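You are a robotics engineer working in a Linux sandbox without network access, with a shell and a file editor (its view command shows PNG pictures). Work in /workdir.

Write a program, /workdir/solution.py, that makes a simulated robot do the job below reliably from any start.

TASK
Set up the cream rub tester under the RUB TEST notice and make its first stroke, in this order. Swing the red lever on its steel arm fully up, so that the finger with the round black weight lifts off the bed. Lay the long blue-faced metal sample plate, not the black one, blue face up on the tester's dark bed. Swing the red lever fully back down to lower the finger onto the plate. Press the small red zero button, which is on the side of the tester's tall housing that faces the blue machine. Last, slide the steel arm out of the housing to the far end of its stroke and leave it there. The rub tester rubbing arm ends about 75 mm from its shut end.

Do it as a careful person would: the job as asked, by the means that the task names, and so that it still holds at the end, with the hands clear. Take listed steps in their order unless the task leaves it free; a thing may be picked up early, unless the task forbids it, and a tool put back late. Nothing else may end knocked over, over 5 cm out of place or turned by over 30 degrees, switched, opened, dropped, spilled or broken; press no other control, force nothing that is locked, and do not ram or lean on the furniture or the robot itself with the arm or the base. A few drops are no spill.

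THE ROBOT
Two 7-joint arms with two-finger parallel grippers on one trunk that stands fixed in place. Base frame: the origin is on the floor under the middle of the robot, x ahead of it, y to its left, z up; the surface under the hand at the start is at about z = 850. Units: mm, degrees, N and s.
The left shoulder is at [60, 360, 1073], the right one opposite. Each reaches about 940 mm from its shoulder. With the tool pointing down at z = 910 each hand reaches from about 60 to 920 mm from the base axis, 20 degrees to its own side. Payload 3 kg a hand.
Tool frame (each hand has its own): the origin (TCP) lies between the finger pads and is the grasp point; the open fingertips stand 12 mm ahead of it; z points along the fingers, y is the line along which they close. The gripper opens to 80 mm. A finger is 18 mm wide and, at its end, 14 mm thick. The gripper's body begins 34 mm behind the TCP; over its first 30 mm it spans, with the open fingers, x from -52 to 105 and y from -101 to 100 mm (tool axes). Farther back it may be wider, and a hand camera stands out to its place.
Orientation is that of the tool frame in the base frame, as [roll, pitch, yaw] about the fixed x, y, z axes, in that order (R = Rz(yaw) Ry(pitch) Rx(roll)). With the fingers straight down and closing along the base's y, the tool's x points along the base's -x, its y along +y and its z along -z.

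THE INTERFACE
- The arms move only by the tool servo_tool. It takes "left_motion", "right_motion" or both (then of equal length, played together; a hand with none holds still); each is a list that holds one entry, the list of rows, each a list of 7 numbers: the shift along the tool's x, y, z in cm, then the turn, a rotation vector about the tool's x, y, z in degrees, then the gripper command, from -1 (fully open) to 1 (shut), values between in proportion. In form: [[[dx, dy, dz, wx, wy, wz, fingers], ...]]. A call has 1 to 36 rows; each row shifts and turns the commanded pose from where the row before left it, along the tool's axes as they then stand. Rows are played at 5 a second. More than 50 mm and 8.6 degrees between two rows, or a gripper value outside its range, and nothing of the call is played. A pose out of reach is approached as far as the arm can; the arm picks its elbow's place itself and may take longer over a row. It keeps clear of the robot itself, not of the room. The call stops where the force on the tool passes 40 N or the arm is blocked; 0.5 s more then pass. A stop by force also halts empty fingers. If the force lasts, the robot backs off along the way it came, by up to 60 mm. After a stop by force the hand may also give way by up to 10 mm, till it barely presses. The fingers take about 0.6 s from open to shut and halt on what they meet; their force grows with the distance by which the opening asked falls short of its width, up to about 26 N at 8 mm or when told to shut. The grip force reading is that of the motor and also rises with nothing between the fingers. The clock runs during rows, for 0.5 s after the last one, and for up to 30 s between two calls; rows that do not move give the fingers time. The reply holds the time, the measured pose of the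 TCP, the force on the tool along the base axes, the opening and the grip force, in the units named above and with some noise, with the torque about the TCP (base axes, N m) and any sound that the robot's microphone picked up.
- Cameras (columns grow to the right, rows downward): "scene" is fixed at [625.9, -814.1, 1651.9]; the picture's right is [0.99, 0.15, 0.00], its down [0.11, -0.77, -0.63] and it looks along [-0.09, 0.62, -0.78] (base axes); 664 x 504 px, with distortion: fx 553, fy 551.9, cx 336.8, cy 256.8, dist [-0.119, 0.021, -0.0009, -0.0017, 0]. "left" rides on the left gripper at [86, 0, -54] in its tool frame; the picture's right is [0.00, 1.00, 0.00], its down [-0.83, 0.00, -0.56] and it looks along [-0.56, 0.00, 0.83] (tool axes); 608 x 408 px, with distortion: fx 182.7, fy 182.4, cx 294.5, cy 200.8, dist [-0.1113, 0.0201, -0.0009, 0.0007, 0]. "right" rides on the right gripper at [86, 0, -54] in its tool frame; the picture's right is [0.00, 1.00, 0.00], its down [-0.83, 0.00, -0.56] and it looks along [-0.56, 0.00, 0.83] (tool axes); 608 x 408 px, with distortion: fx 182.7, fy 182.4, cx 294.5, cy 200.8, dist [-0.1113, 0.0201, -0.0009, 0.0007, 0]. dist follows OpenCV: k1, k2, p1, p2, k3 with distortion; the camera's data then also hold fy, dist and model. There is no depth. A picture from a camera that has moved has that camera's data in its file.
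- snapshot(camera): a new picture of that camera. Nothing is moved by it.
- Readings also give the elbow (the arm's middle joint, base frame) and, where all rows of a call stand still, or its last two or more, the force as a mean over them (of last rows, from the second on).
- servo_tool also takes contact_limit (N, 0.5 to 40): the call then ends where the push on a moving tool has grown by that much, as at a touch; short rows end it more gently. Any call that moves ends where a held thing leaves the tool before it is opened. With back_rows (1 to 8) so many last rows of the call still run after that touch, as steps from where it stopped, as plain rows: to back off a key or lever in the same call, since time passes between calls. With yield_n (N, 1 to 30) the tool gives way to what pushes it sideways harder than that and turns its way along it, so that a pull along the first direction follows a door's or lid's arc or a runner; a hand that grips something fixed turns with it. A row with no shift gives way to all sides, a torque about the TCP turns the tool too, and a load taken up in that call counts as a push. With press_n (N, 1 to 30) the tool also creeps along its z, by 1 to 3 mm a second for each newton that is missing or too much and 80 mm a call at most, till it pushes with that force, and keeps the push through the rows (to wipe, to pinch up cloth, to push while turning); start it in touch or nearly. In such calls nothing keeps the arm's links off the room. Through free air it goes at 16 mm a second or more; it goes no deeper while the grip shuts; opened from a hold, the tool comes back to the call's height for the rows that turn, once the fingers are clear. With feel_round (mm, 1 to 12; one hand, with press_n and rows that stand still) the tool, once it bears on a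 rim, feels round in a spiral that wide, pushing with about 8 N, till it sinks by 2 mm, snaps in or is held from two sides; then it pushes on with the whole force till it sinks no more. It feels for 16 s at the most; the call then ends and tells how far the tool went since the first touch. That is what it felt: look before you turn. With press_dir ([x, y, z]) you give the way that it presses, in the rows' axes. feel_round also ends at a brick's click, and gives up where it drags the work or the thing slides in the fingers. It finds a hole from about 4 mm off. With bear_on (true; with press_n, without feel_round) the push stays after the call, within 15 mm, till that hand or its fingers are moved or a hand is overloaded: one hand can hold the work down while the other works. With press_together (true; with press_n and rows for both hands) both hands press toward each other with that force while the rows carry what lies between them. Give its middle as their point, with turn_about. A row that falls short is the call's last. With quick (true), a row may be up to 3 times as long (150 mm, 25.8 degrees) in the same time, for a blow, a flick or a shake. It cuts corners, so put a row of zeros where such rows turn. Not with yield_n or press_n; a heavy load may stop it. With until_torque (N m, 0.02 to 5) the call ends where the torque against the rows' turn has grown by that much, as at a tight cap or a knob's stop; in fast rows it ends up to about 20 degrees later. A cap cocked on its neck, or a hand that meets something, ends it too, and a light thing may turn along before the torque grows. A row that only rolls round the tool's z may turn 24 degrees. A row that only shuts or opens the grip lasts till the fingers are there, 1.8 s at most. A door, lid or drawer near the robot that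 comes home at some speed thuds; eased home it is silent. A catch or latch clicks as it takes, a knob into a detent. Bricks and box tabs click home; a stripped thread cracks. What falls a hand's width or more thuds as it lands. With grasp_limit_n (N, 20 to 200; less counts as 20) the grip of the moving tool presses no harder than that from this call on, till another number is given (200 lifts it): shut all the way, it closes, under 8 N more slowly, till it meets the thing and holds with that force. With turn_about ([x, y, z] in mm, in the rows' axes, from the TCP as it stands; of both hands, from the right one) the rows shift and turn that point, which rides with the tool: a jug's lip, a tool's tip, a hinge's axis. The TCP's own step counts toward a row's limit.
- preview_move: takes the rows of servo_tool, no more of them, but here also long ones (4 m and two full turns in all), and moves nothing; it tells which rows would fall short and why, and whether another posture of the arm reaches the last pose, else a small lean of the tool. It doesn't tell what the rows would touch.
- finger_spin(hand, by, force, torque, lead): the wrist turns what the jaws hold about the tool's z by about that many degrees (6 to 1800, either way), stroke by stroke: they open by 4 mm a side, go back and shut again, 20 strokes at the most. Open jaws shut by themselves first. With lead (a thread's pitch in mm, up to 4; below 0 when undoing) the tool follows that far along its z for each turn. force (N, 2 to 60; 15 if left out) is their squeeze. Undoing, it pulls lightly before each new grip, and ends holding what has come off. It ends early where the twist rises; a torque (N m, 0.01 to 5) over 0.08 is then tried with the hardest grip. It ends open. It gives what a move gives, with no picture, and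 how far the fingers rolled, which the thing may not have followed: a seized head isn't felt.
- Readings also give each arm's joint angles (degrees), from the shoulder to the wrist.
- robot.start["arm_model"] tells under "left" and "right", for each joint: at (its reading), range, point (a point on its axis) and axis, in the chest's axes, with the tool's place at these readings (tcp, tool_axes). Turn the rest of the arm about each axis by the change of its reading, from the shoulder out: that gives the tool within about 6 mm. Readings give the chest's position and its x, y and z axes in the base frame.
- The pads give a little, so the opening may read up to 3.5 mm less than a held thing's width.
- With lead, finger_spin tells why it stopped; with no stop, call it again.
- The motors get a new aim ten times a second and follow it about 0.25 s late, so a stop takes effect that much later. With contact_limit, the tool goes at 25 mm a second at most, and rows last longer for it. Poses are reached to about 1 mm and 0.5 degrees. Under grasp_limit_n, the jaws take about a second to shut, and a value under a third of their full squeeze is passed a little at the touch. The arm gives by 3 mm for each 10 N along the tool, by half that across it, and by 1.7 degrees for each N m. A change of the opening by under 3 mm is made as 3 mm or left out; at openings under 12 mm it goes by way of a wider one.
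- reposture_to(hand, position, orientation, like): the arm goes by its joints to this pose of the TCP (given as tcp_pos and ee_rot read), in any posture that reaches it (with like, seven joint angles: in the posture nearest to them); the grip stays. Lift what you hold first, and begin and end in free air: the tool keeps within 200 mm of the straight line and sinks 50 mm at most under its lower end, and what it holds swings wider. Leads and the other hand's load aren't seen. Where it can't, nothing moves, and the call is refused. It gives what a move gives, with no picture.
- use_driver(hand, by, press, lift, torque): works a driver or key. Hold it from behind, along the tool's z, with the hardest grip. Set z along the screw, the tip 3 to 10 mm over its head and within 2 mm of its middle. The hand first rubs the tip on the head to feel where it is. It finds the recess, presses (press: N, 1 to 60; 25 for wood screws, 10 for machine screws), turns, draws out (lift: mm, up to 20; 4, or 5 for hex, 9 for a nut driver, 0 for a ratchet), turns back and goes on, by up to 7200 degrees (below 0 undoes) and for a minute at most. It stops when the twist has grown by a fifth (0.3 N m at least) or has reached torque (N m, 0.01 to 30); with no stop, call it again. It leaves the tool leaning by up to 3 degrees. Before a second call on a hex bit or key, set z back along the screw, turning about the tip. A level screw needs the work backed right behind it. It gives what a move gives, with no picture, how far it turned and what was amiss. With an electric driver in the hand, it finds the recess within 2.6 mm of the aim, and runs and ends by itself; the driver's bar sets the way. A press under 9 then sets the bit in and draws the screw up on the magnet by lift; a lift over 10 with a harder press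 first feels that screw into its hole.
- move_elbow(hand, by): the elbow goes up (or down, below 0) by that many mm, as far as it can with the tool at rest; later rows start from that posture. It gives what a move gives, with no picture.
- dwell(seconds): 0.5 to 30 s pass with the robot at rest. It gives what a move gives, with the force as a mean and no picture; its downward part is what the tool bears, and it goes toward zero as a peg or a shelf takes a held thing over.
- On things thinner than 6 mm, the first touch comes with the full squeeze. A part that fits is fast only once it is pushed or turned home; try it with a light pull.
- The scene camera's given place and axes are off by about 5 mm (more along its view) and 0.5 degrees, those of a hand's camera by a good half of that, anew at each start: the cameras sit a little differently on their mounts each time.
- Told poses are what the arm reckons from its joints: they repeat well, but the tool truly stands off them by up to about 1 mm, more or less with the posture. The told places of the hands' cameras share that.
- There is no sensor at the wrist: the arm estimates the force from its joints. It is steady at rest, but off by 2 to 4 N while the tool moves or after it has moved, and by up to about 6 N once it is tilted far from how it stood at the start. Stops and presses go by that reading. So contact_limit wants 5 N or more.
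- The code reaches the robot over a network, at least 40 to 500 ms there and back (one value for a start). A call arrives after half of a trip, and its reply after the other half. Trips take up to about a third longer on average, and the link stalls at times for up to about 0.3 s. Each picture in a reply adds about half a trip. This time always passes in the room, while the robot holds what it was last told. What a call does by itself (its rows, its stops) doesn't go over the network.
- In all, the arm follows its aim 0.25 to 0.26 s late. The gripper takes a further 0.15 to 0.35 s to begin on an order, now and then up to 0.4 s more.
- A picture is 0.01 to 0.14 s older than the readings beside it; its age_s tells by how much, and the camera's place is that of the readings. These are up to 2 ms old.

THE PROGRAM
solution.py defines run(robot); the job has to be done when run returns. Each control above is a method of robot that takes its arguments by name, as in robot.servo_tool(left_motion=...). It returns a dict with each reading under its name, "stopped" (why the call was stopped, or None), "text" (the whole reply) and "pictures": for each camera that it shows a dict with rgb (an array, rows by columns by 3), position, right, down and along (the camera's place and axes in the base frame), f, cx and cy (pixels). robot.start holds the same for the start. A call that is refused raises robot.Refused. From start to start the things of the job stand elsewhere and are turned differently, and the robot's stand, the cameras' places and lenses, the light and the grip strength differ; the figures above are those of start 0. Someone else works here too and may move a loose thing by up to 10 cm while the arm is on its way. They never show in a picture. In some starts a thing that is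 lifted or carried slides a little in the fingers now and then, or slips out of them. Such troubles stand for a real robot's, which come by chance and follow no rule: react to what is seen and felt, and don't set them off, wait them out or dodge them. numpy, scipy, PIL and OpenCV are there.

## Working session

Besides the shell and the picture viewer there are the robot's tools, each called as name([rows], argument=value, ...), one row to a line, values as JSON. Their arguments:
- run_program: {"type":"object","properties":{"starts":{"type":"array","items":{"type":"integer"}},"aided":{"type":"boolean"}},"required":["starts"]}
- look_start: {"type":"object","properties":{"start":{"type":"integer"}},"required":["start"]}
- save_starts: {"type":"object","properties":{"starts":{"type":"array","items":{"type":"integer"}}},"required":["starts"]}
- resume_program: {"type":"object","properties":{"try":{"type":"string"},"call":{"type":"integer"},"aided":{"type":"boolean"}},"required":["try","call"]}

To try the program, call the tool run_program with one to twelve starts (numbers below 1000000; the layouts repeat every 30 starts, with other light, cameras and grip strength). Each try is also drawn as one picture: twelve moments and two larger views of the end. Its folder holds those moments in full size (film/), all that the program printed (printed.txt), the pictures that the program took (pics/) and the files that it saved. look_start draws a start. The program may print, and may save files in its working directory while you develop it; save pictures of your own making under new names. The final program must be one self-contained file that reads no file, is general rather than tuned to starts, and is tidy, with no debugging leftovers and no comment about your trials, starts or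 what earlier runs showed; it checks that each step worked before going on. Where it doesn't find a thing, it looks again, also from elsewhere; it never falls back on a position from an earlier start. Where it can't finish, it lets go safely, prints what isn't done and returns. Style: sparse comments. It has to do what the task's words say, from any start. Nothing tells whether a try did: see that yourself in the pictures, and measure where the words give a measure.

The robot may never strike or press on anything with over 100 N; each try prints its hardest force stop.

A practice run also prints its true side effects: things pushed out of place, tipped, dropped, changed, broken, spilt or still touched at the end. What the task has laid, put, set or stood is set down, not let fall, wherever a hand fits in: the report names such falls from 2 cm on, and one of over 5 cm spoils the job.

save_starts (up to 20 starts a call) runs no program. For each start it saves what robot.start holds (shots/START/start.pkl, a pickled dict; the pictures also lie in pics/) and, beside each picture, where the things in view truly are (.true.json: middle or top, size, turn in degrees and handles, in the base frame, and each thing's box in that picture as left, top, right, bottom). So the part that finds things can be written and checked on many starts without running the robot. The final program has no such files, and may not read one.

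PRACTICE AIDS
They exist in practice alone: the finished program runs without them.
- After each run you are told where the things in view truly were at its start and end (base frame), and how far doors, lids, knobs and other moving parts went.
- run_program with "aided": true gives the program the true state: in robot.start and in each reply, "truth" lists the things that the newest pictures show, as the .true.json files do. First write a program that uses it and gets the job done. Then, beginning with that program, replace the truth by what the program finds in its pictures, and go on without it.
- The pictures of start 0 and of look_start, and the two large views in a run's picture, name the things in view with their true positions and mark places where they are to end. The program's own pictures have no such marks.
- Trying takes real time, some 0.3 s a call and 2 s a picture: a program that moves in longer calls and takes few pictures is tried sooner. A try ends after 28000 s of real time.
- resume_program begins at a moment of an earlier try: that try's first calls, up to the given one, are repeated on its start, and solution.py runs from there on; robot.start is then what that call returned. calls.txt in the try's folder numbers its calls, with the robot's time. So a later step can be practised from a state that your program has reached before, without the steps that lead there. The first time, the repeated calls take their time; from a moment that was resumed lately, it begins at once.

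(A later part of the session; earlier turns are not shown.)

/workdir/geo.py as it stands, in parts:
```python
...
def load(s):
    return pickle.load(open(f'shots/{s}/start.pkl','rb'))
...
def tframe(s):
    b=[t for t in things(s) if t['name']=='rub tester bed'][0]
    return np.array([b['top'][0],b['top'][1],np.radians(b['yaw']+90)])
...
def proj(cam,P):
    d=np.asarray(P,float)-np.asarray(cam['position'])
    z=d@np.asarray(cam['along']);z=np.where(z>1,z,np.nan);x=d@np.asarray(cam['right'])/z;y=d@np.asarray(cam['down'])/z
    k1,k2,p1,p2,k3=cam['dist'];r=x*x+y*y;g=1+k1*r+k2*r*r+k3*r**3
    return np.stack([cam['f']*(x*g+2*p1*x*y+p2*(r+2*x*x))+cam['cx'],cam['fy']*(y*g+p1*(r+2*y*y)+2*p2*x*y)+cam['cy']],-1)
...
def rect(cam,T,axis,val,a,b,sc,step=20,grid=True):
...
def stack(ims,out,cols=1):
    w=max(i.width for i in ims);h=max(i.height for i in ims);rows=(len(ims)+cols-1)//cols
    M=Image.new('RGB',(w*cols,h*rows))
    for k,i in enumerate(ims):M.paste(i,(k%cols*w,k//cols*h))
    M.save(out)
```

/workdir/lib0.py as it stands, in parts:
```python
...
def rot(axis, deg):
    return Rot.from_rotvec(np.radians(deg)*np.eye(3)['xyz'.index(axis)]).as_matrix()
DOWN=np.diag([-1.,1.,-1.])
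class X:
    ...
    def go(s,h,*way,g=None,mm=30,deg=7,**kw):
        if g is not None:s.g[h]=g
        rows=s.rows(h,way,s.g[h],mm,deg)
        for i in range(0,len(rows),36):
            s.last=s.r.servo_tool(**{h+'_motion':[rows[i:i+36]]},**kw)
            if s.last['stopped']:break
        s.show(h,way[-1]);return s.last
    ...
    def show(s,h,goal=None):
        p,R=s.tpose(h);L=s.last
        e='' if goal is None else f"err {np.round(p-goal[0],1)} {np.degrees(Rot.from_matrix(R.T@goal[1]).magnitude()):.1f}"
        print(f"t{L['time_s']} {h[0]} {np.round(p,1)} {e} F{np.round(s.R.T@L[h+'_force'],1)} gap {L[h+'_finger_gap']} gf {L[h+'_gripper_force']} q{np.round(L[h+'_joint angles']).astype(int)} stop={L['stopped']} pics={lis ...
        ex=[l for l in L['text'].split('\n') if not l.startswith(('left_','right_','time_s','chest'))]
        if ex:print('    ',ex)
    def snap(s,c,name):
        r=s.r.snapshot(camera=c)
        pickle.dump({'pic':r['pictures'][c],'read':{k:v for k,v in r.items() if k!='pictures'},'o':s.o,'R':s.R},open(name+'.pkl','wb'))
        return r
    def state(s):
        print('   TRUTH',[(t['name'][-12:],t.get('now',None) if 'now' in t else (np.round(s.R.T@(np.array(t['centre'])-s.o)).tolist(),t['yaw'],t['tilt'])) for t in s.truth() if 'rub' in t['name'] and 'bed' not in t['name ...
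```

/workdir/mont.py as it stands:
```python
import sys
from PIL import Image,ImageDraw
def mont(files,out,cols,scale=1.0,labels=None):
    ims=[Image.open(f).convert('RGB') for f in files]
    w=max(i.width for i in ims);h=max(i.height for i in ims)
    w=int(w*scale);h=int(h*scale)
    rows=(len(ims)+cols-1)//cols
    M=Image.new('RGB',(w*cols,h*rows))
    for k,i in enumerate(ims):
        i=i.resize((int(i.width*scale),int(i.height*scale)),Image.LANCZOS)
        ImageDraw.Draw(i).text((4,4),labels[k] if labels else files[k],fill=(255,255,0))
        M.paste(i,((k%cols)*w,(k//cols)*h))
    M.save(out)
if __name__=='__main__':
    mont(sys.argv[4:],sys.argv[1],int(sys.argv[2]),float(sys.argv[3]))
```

View /workdir/pics/m.png

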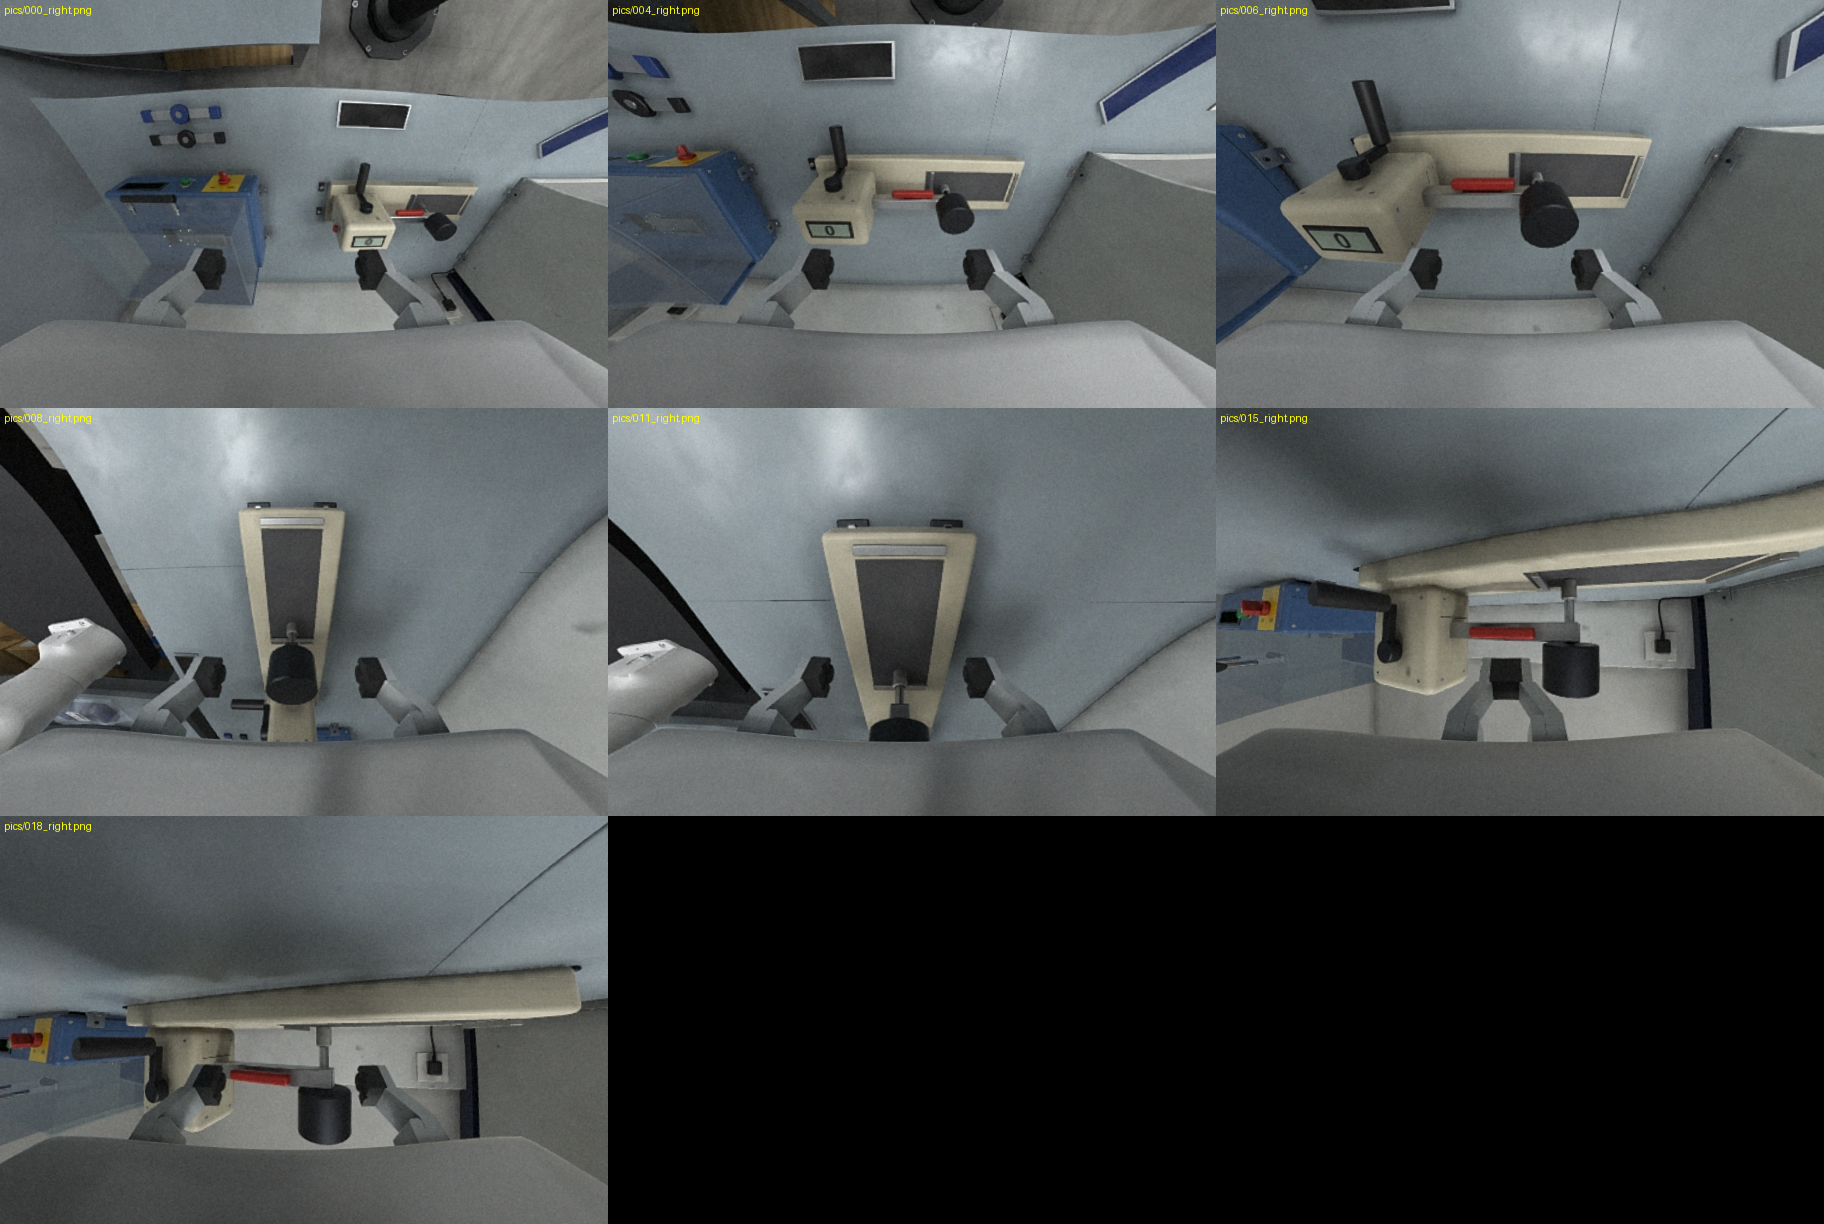

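```bash
cd /workdir; python3 -c "
from geo import *
L=lambda n:pickle.load(open(f'runs/004_start0/{n}.pkl','rb'))['pic']
T=tframe(0)
ims=[rect(L(n),T,'z',880,(130,-130),(70,-70),3.4,20) for n in 'bcd']
ims+=[rect(L('e'),T,'x',-22,(-20,-280),(1010,870),3.4,10),rect(L('f'),T,'x',0,(110,-150),(1010,870),3.4,10),rect(L('b'),T,'z',941,(-20,-280),(70,-70),3.4,10)]
stack(ims,'pics/r1.png',2)
"
```

```text
(no output)
```

View /workdir/pics/r1.png

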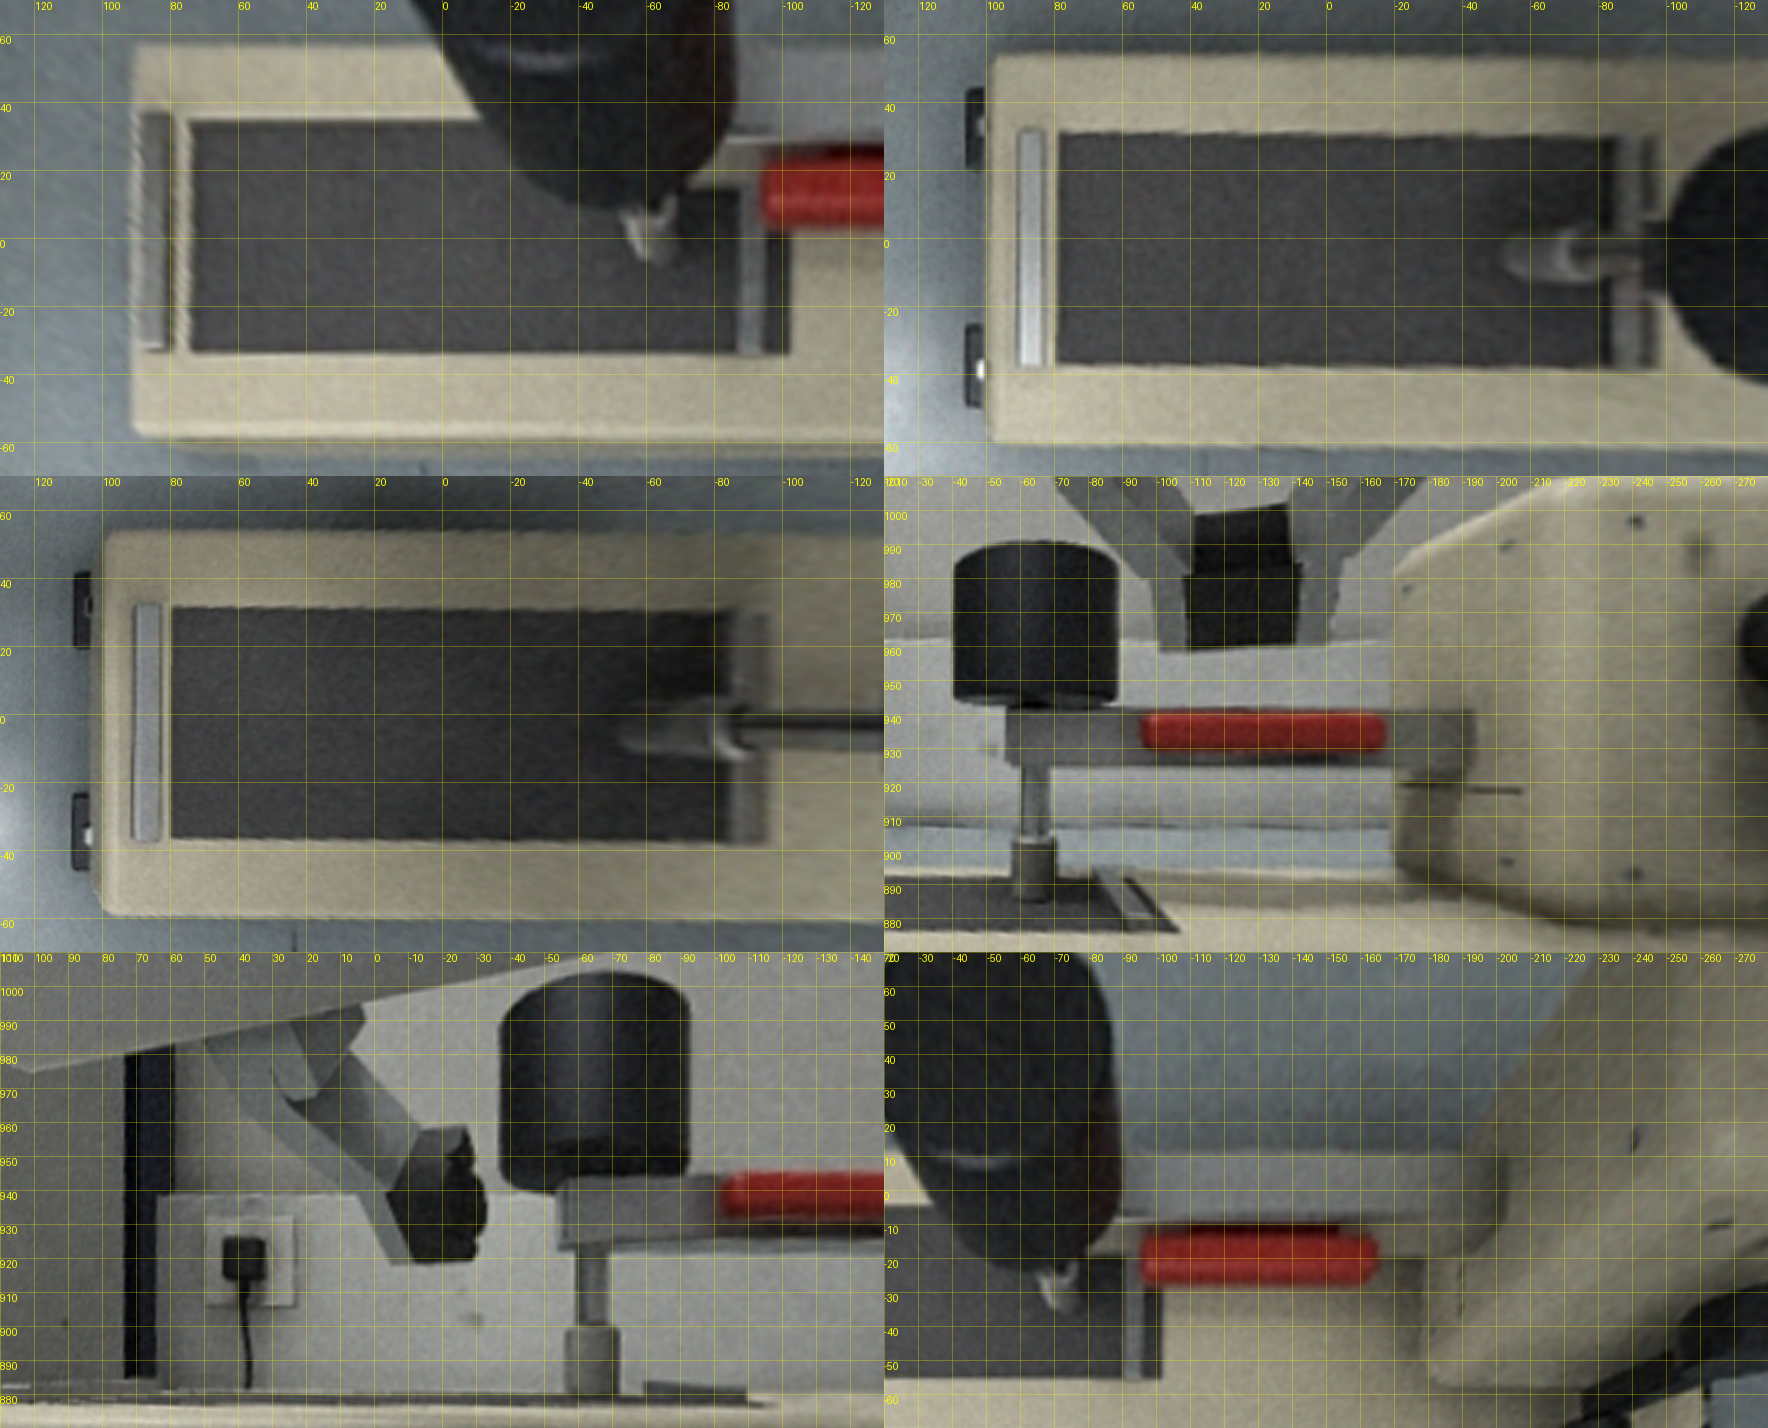

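```bash
cd /workdir
sed -i 's/^DOWN=/np.set_printoptions(suppress=True)\nDOWN=/; s/if not l.startswith((/if not l.startswith(("right joints","left joints",/' lib0.py
cat > e2.py <<'E'
def run(robot):
    x=X(robot);h='right'
    x.go('left',((-330,420,1170),DOWN))
    C=rot('z',-90)@DOWN
    x.go(h,((-80,-135,1080),C),g=1)
    for z in (970,950,930):
        x.go(h,((-70,-135,z),C))
        x.go(h,((-70,-190,z),C),mm=3,contact_limit=6)
        x.go(h,((-70,-135,z),C))
    x.go(h,((-100,-140,1020),C),g=-1)
    th=55;B=rot('y',-th)@C
    yl=B[:,1] if B[2,1]<0 else -B[:,1]
    def tcp(c): return np.array(c,float)-12*B[:,2]-40*yl
    x.go(h,(tcp((-50,-153,960)),B),(tcp((-50,-153,917)),B))
    x.snap('scene','a')
    x.go(h,(tcp((-13,-153,917)),B),mm=5,contact_limit=8)
    for a in range(0,60,5):
        r=np.radians(a)
        Y=-98-48*np.cos(r)-5*np.sin(r)-9;z=936+48*np.sin(r)-5*np.cos(r)-8
        x.go(h,(tcp((-13,Y,z)),B),mm=3);x.state()
        if x.last['stopped'] or np.linalg.norm(x.last['right_force'])>25:break
    x.snap('scene','b');x.snap('right','c')
    x.go(h,(tcp((-13,Y-8,z-8)),B),(tcp((-60,Y-8,z-8)),B),mm=10);x.state()
    x.last=robot.dwell(seconds=3);x.snap('right','d');x.state()
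E
cat lib0.py e2.py > solution.py
```

```text
(no output)
```

run_program(starts=[0], aided=true)

```text
start 0: the program ran to its end; ended at 38 s after 21 calls; force stops 2, the hardest at 59 N; side effects: none; picture: runs/005_start0/film.png
truly, at the start (base frame, mm): rub tester lift lever middle [627.0, -238.0, 936.0], turned to -0.0 degrees (shut 0.0, open 50.0); rub sample plate middle [433.0, 191.0, 853.0], turned 135.0 degrees; rub tester bed top [645.0, -110.0, 880.0], turned -90.0 degrees; rub tester zero button middle [645.0, -428.0, 970.0], slid to -0.0 (shut 0.0, open 4.0); rub tester rubbing arm middle [645.0, -285.0, 935.0], slid to 0.0 (shut 0.0, open 85.0); rub tester weighted finger middle [645.0, -170.0, 966.0], slid to -0.0 (shut 0.0, open 20.0); rub tester crank middle [570.0, -365.0, 923.0], turned to 0.0 degrees (shut 0.0, open 360.0); hinge cycler power switch middle [553.0, -680.0, 905.0], turned to 0.0 degrees (shut 0.0, open 90.0); hinge cycler guard middle [665.0, -790.0, 1036.0], turned to -0.0 degrees (shut 0.0, open 85.0); rub sample plate middle [425.0, -349.0, 853.0], turned -90.0 degrees; hinge cycler flex button middle [557.0, -770.0, 912.0], slid to -0.0 (shut 0.0, open 4.0); knee hinge with black pads middle [475.0, -735.0, 856.0], turned -90.0 degrees; knee hinge with blue pads middle [420.0, -735.0, 856.0], turned -90.0 degrees
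truly, at the end (base frame, mm): rub tester lift lever middle [627.0, -238.0, 936.0], turned to -0.0 degrees (shut 0.0, open 50.0); rub sample plate middle [433.0, 191.0, 853.0], turned 135.0 degrees; rub tester bed top [645.0, -110.0, 880.0], turned -90.0 degrees; rub tester zero button middle [645.0, -428.0, 970.0], slid to -0.0 (shut 0.0, open 4.0); rub tester rubbing arm middle [645.0, -285.0, 935.0], slid to 0.0 (shut 0.0, open 85.0); rub tester weighted finger middle [645.0, -170.0, 966.0], slid to -0.0 (shut 0.0, open 20.0); rub tester crank middle [570.0, -365.0, 923.0], turned to 0.0 degrees (shut 0.0, open 360.0); rub sample plate middle [425.0, -349.0, 853.0], turned -90.0 degrees; hinge cycler power switch middle [553.0, -680.0, 905.0], turned to 0.0 degrees (shut 0.0, open 90.0)
truly, parts that move: rub tester lift lever turns from 0 (shut) to 50 (open) degrees: -0 at the start, -0 to -0 on the way, -0 at the end; rub tester zero button slides from 0 (shut) to 4 (open) mm: -0 at the start, -0 to -0 on the way, -0 at the end; rub tester rubbing arm slides from 0 (shut) to 85 (open) mm: 0 at the start, 0 to 0 on the way, 0 at the end; rub tester weighted finger slides from 0 (shut) to 20 (open) mm: -0 at the start, -0 to -0 on the way, -0 at the end; rub tester crank turns from 0 (shut) to 360 (open) degrees: 0 at the start, 0 to 0 on the way, 0 at the end; hinge cycler power switch turns from 0 (shut) to 90 (open) degrees: 0 at the start, 0 to 0 on the way, 0 at the end; hinge cycler guard turns from 0 (shut) to 85 (open) degrees: -0 at the start, -0 to -0 on the way, -0 at the end; hinge cycler flex button slides from 0 (shut) to 4 (open) mm: -0 at the start, -0 to -0 on the way, -0 at the end
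as far along as the tool got"]
t23.4 r [ -69.5 -135.3  929.9] err [ 0.5 -0.3 -0.1] 0.5 F[ 1.2 -0.4 -0.9] gap 0.0 gf 19.7 q[-15   9  28 131  -6  41 107] stop=None pics=[]
     ['stops so far: 1, the hardest at 59 N']
t24.8 r [-100.5 -139.5 1019.3] err [-0.5  0.5 -0.7] 0.3 F[-0.2  1.1 -2.1] gap 80.0 gf 0.0 q[-15  -6  28 133   3  52 100] stop=None pics=[]
     ['stops so far: 1, the hardest at 59 N']
t29.3 r [ -37.2 -153.2  957.4] err [-0.3 -0.2  0.8] 0.2 F[ 1.  -0.2  1.5] gap 80.0 gf 0.1 q[-78 -62  98 138 139  28  11] stop=None pics=[]
     ['stops so far: 1, the hardest at 59 N']
t31.3 r [ -12.3 -152.7  957.3] err [-12.4   0.3   0.7] 0.2 F[-0.3 -0.9 -0.4] gap 80.0 gf 0.1 q[-83 -63 100 133 138  28  12] stop=stopped in row 7 (right hand): the force on the tool changed by as much as was asked; the commanded pose now lies on the row's line, as far along as the tool got pics=[]
     ['stops so far: 1, the hardest at 59 N', "stopped in row 7 (right hand): the force on the tool changed by as much as was asked; the commanded pose now lies on the row's line, as far along as the tool got"]
t32.9 r [  -8.9 -154.1  958.5] err [-9.   0.9 -4.1] 3.1 F[-29.1   6.5 -12.3] gap 80.0 gf 0.0 q[-83 -64 100 132 140  26  13] stop=None pics=[]
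     ['stops so far: 1, the hardest at 59 N']
   TRUTH [('r lift lever', -0.0), ('sample plate', ([-212.0, 301.0, 853.0], 135.0, 0)), (' zero button', -0.0), (' rubbing arm', 0.0), ('ghted finger', -0.0), ('tester crank', 0.0), ('sample plate', ([-220.0, -239.0, 853.0], -90.0, 0))]
t33.9 r [  -8.2 -154.2  958. ] err [38.7  8.8  3.4] 4.3 F[ 0.7 -0.4  1.1] gap 80.0 gf 0.0 q[-83 -65 101 132 142  25  13] stop=stopped in row 2 (right hand): the force on the tool passed its limit at 51 N (the readings are from after the stop); the commanded pose is now the measured one pics=[]
     ['stops so far: 2, the hardest at 59 N', 'stopped in row 2 (right hand): the force on the tool passed its limit at 51 N (the readings are from after the stop); the commanded pose is now the measured one']
   TRUTH [('r lift lever', -0.0), ('sample plate', ([-212.0, 301.0, 853.0], 135.0, 0)), (' zero button', -0.0), (' rubbing arm', 0.0), ('ghted finger', -0.0), ('tester crank', 0.0), ('sample plate', ([-220.0, -239.0, 853.0], -90.0, 0))]
   TRUTH [('r lift lever', -0.0), ('sample plate', ([-212.0, 301.0, 853.0], 135.0, 0)), (' zero button', -0.0), (' rubbing arm', 0.0), ('ghted finger', -0.0), ('tester crank', 0.0), ('sample plate', ([-220.0, -239.0, 853.0], -90.0, 0))]
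```

```bash
cd /workdir; grep '^t' runs/005_start0/printed.txt | cut -c1-200 | head -12; cd runs/005_start0; python3 ../../mont.py ../../pics/m.png 2 1.0 $(ls pics/*.png | tail -4)
```

```text
t1.6 l [-123.   168.8 1168.7] err [ 207.  -251.2   -1.3] 0.0 F[-0.7 -0.2 -1.6] gap 80.0 gf 0.0 q[ 26  -2   7 106   0  76  33] stop=stopped in row 5 (left hand): the force on the tool passed its limit 
t4.7 r [ -80.5 -134.3 1079.8] err [-0.5  0.7 -0.2] 0.3 F[-0.3  0.5 -0.1] gap 0.0 gf 19.5 q[-20  -6  32 124   4  62 100] stop=None pics=[]
t6.1 r [ -69.6 -135.3  970.5] err [ 0.4 -0.3  0.5] 0.4 F[0.7 0.5 0.3] gap 0.0 gf 19.3 q[-19   5  31 129  -3  46 104] stop=None pics=[]
t10.4 r [ -70.  -182.4  970.1] err [0.  7.6 0.1] 0.4 F[ 1.2  4.1 -1.5] gap 0.0 gf 19.6 q[-21   3  29 131  -3  46  99] stop=stopped in row 19 (right hand): the force on the tool changed by as much as w
t11.3 r [ -70.1 -135.   970. ] err [-0.1  0.   0. ] 0.3 F[ 0.6 -0.3 -0.7] gap 0.0 gf 19.4 q[-18   5  30 129  -3  47 105] stop=None pics=[]
t12.2 r [ -70.3 -135.5  950.5] err [-0.3 -0.5  0.5] 0.3 F[ 0.3 -0.1  0.2] gap 0.0 gf 19.5 q[-17   7  30 131  -5  44 106] stop=None pics=[]
t16.4 r [ -69.5 -181.8  950.4] err [0.5 8.2 0.4] 0.2 F[ 0.5  3.4 -0.6] gap 0.0 gf 19.5 q[-20   5  28 132  -4  43 100] stop=stopped in row 18 (right hand): the force on the tool changed by as much as w
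t17.3 r [ -70.  -134.8  950. ] err [0.  0.2 0. ] 0.3 F[ 1.  -0.1 -1. ] gap 0.0 gf 19.7 q[-16   7  29 130  -5  44 106] stop=None pics=[]
t18.1 r [ -70.6 -134.5  930. ] err [-0.6  0.5  0. ] 0.2 F[ 0.8 -0.2 -0.2] gap 0.0 gf 19.4 q[-16   9  28 131  -7  41 107] stop=None pics=[]
t22.3 r [ -70.2 -182.4  930. ] err [-0.2  7.6  0. ] 0.4 F[ 1.8  2.8 -0.5] gap 0.0 gf 19.2 q[-19   8  26 133  -6  41 102] stop=stopped in row 19 (right hand): the force on the tool changed by as much a
t23.4 r [ -69.5 -135.3  929.9] err [ 0.5 -0.3 -0.1] 0.5 F[ 1.2 -0.4 -0.9] gap 0.0 gf 19.7 q[-15   9  28 131  -6  41 107] stop=None pics=[]
t24.8 r [-100.5 -139.5 1019.3] err [-0.5  0.5 -0.7] 0.3 F[-0.2  1.1 -2.1] gap 80.0 gf 0.0 q[-15  -6  28 133   3  52 100] stop=None pics=[]
```

View /workdir/pics/m.png

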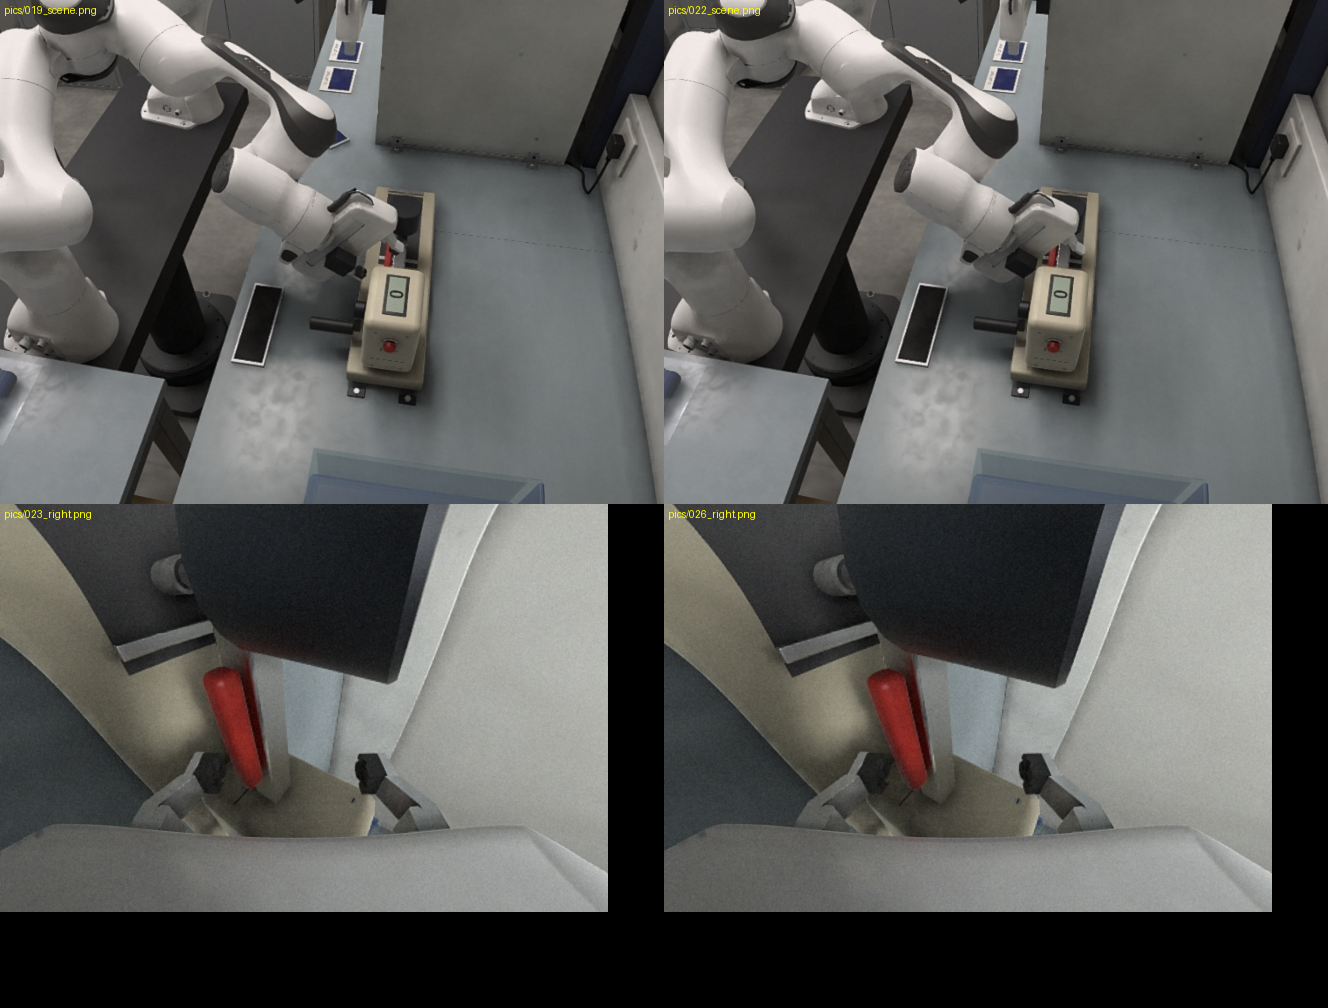

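```bash
cd /workdir
cat > handview.py <<'E'
from geo import *
from scipy.spatial.transform import Rotation as Rot
def view(s,h,plane,val,a,b,sc=2.2):
    d=load(s);cam=d['pictures']['scene'];p=np.array(d[h+'_tcp_pos']);R=Rot.from_euler('xyz',d[h+'_ee_rot'],degrees=True).as_matrix()
    A=np.arange(a[0],a[1],1/sc);B=np.arange(b[0],b[1],1/sc);AA,BB=np.meshgrid(A,B);V=np.full_like(AA,val)
    P=np.stack([AA,V,BB],-1) if plane=='y' else np.stack([V,AA,BB],-1)
    uv=np.nan_to_num(proj(cam,p+P@R.T),nan=-9).astype(np.float32)
    im=Image.fromarray(cv2.remap(cam['rgb'],uv[...,0],uv[...,1],cv2.INTER_CUBIC));dr=ImageDraw.Draw(im,'RGBA')
    for v in range(-400,400,20):
        if a[0]<=v<=a[1]:x=(v-a[0])*sc;dr.line([(x,0),(x,im.height)],fill=(255,255,0,70));dr.text((x,0),str(v),fill=(255,0,0))
        if b[0]<=v<=b[1]:y=(v-b[0])*sc;dr.line([(0,y),(im.width,y)],fill=(255,255,0,70));dr.text((0,y),str(v),fill=(255,0,0))
    return im
stack([view(11,'left','y',0,(-90,150),(-280,30)),view(9,'left','y',0,(-90,150),(-280,30)),view(18,'left','x',90,(-120,120),(-280,30))],'pics/r1.png',3)
E
python3 handview.py
```

```text
(no output)
```

View /workdir/pics/r1.png

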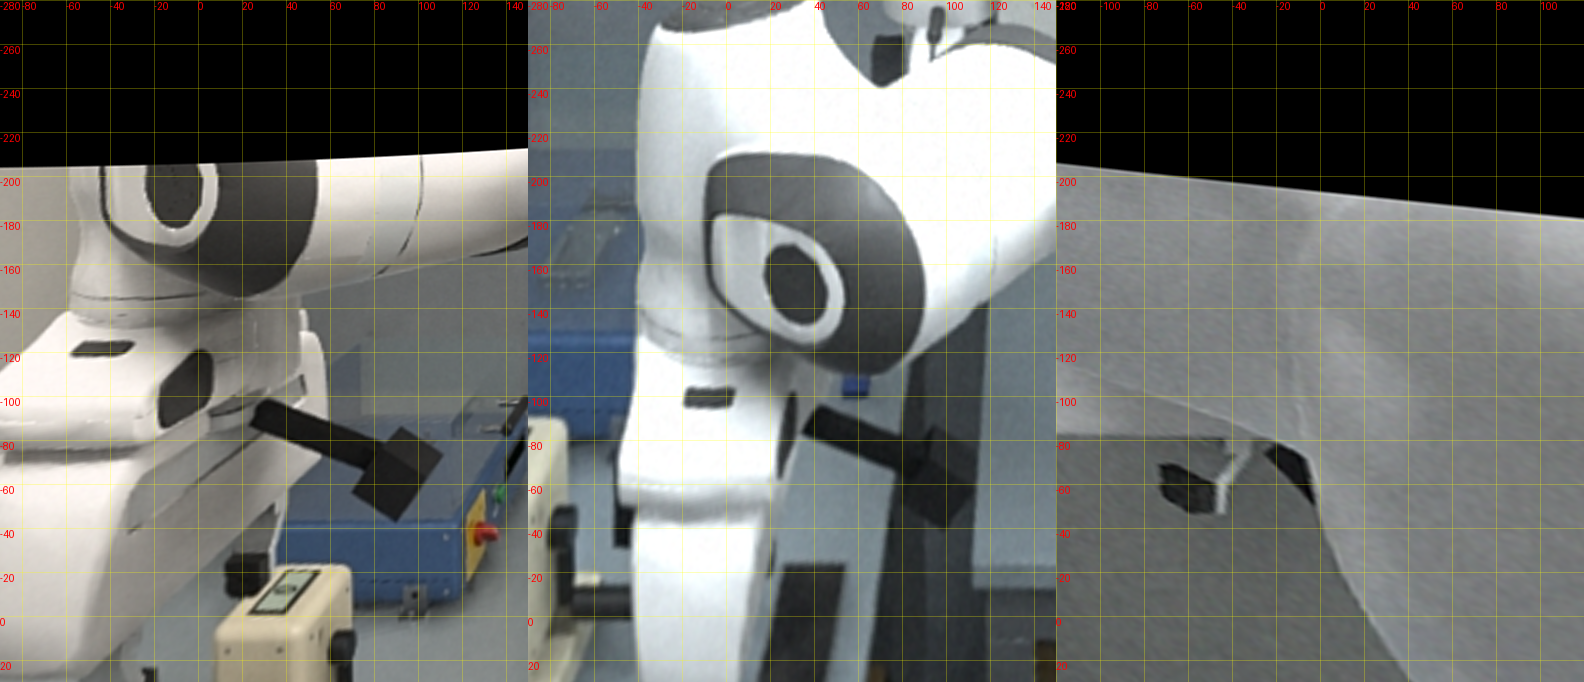

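```bash
cd /workdir; python3 - <<'E'
import re
src=open('handview.py').read().split('stack([')[0]
exec(src)
stack([view(0,'right','y',0,(-110,130),(-200,30)),view(12,'right','y',0,(-110,130),(-200,30)),view(3,'left','x',-50,(-120,120),(-200,30)),view(3,'right','x',-50,(-120,120),(-200,30)),view(8,'right','x',-50,(-120,120),(-200,30)),view(24,'right','y',0,(-110,130),(-200,30))],'pics/r1.png',3)
E
```

```text
Traceback (most recent call last):
  File "<stdin>", line 3, in <module>
  File "<string>", line 6
    P=np.
         ^
SyntaxError: invalid syntax
```

View /workdir/pics/r1.png

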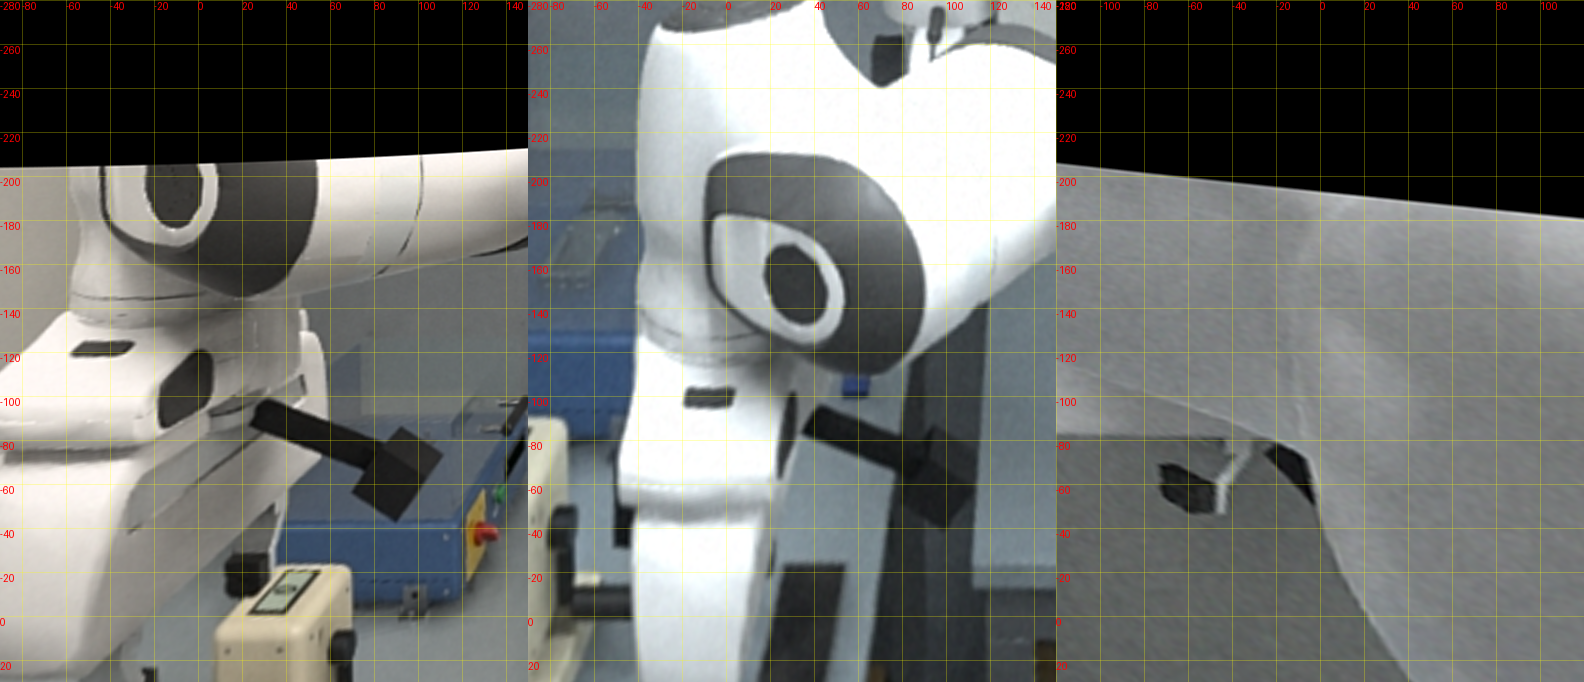

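```bash
cd /workdir; sed -i '$d' handview.py; python3 -c "
from handview import *
stack([view(0,'right','y',0,(-110,130),(-200,30),1.8),view(3,'left','x',-50,(-120,120),(-200,30),1.8),view(3,'right','x',-50,(-120,120),(-200,30),1.8),view(8,'right','x',-50,(-120,120),(-200,30),1.8)],'pics/r1.png',4)"
```

```text
(no output)
```

View /workdir/pics/r1.png

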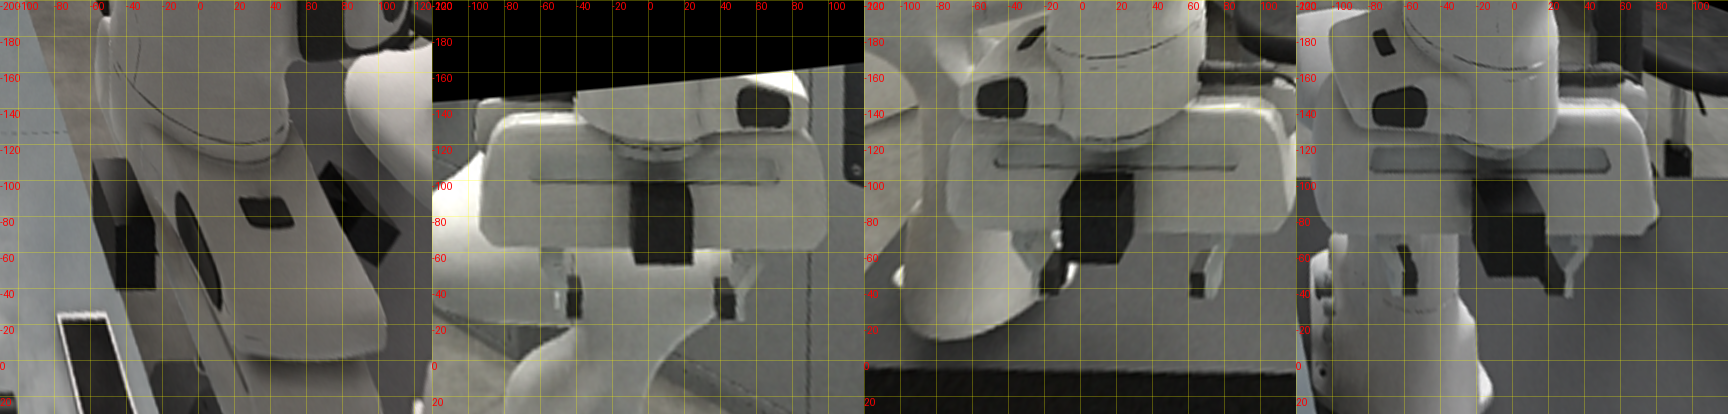

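```bash
cd /workdir
cat > clr.py <<'E'
import numpy as np,itertools
from scipy.spatial.transform import Rotation as Rot
def rot(axis, deg): return Rot.from_rotvec(np.radians(deg)*np.eye(3)['xyz'.index(axis)]).as_matrix()
DOWN=np.diag([-1.,1.,-1.])
def shell(lo,hi,st=9):
    g=[np.linspace(a,b,max(2,int(np.ceil((b-a)/st))+1)) for a,b in zip(lo,hi)]
    P=np.array(np.meshgrid(*g)).reshape(3,-1).T
    return P[np.any(np.isclose(P,lo)|np.isclose(P,hi),1)]
cam=shell((-15,-16,-31),(15,16,0))@np.array([[.83,0,.56],[0,1,0],[-.56,0,.83]])+[86,0,-53]
PARTS={'body':shell((-21,-101,-105),(21,101,-34)),'box':shell((-53,-18,-88),(-21,18,-50)),'cam':cam,'l7':shell((-65,-65,-155),(45,65,-105),15)}
def finger(g,s):
    P=np.vstack([shell((-9,0,-10),(9,14,12),6),shell((-10,4,-34),(10,26,-22),6)]);P[:,1]=s*(P[:,1]+g/2);return P
def box(P,lo,hi):
    d=np.maximum(np.array(lo)-P,P-np.array(hi));return np.linalg.norm(np.maximum(d,0),axis=1)+np.minimum(d.max(1),0)
def cyl(P,c,r,z0,z1):
    d=np.c_[np.hypot(P[:,0]-c[0],P[:,1]-c[1])-r,np.maximum(z0-P[:,2],P[:,2]-z1)];return np.linalg.norm(np.maximum(d,0),axis=1)+np.minimum(d.max(1),0)
def obst(P,lift=0,out=0):
    return {'housing':box(P,(-41,-312,880),(41,-200,1015)),'hub':box(P,(-60,-271,895),(-40,-239,976)),'crank':box(P,(-126,-265,895),(-40,-245,915)),
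     'weight':cyl(P,(0,-60+out),26,946+lift,986+lift),'base':box(P,(-58,-326,850),(58,98,884)),'bench':P[:,2]-857,'arm':box(P,(-10,-200,926),(10,-48+out,944)),'rod':cyl(P,(0,-60+out),8,880,946)}
def worst(p,R,parts,lift=0,out=0,skip=()):
    return min((v.min(),k,o) for k,Q in parts.items() for o,v in obst(p+Q@R.T,lift,out).items() if (k,o) not in skip)
def hook(th,yaw,roll,g,r,verbose=False):
    R=rot('z',yaw)@rot('y',-th)@rot('z',roll)@DOWN
    s=1 if R[2,1]<0 else -1
    if g==0: F=np.vstack([finger(0,1),finger(0,-1)]);parts=dict(PARTS)
    else: F=finger(g,s);parts=dict(PARTS,other=finger(g,-s))
    W=F@R.T;tip=W[F[:,2]>-11]
    x=-12.5-tip[:,0].max();sel=W[(W[:,0]+x>-25)]
    res=[]
    for a,dz in((0,-5),(25,0),(50,0)):
        A=np.radians(a);n=np.array([0,np.sin(A),np.cos(A)]);u=np.array([0,-np.cos(A),np.sin(A)])
        c=sel[np.argmax(sel@n)] if a else sel[np.argmax(sel@np.array([0,.05,1]))]
        p=np.array([0,-98,936])+r*u+(dz-5)*n-c;p[0]=x
        res.append(worst(p,R,parts,a*.4))
    return min(res) if not verbose else res
if __name__=='__main__':
  for name,rolls,gs in(('B',range(-120,-59,15),(45,55,65,80)),('A',(-15,0,15),(0,)),('Atop',(165,180,195),(0,))):
    for th in(35,45,55,65,75):
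        best=max((hook(th,y,ro,g,r),y,ro,g,r) for y in range(-15,16,5) for ro in rolls for g in gs for r in(35,45))
        print(name,th,best)
E
time python3 clr.py
```

```text
B 35 ((np.float64(8.764088156445979), 'box', 'housing'), 0, -75, 65, 45)
B 45 ((np.float64(12.604312477856414), 'body', 'weight'), -5, -75, 55, 45)
B 55 ((np.float64(12.539004543305625), 'box', 'housing'), 10, -75, 80, 45)
B 65 ((np.float64(16.32743257553875), 'box', 'housing'), -5, -75, 80, 45)
B 75 ((np.float64(12.462901583301873), 'body', 'base'), 0, -90, 80, 45)
A 35 ((np.float64(-6.90102329521801), 'body', 'hub'), -5, 0, 0, 35)
A 45 ((np.float64(0.046174918892845085), 'body', 'housing'), -15, 15, 0, 35)
A 55 ((np.float64(3.7759706185757977), 'cam', 'bench'), -15, 15, 0, 45)
A 65 ((np.float64(-13.970914290080259), 'cam', 'bench'), 10, 0, 0, 45)
A 75 ((np.float64(-33.09563989197579), 'cam', 'bench'), 15, 0, 0, 45)
Atop 35 ((np.float64(-6.90102329521801), 'body', 'hub'), -5, 180, 0, 35)
Atop 45 ((np.float64(0.046174918892845085), 'body', 'housing'), -15, 195, 0, 35)
Atop 55 ((np.float64(8.54006112572538), 'body', 'weight'), -15, 195, 0, 35)
Atop 65 ((np.float64(6.456969480446389), 'body', 'crank'), -10, 180, 0, 35)
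Atop 75 ((np.float64(7.843899836854021), 'body', 'weight'), -15, 180, 0, 35)
real	0m9.464s
user	0m9.379s
sys	0m0.093s
```

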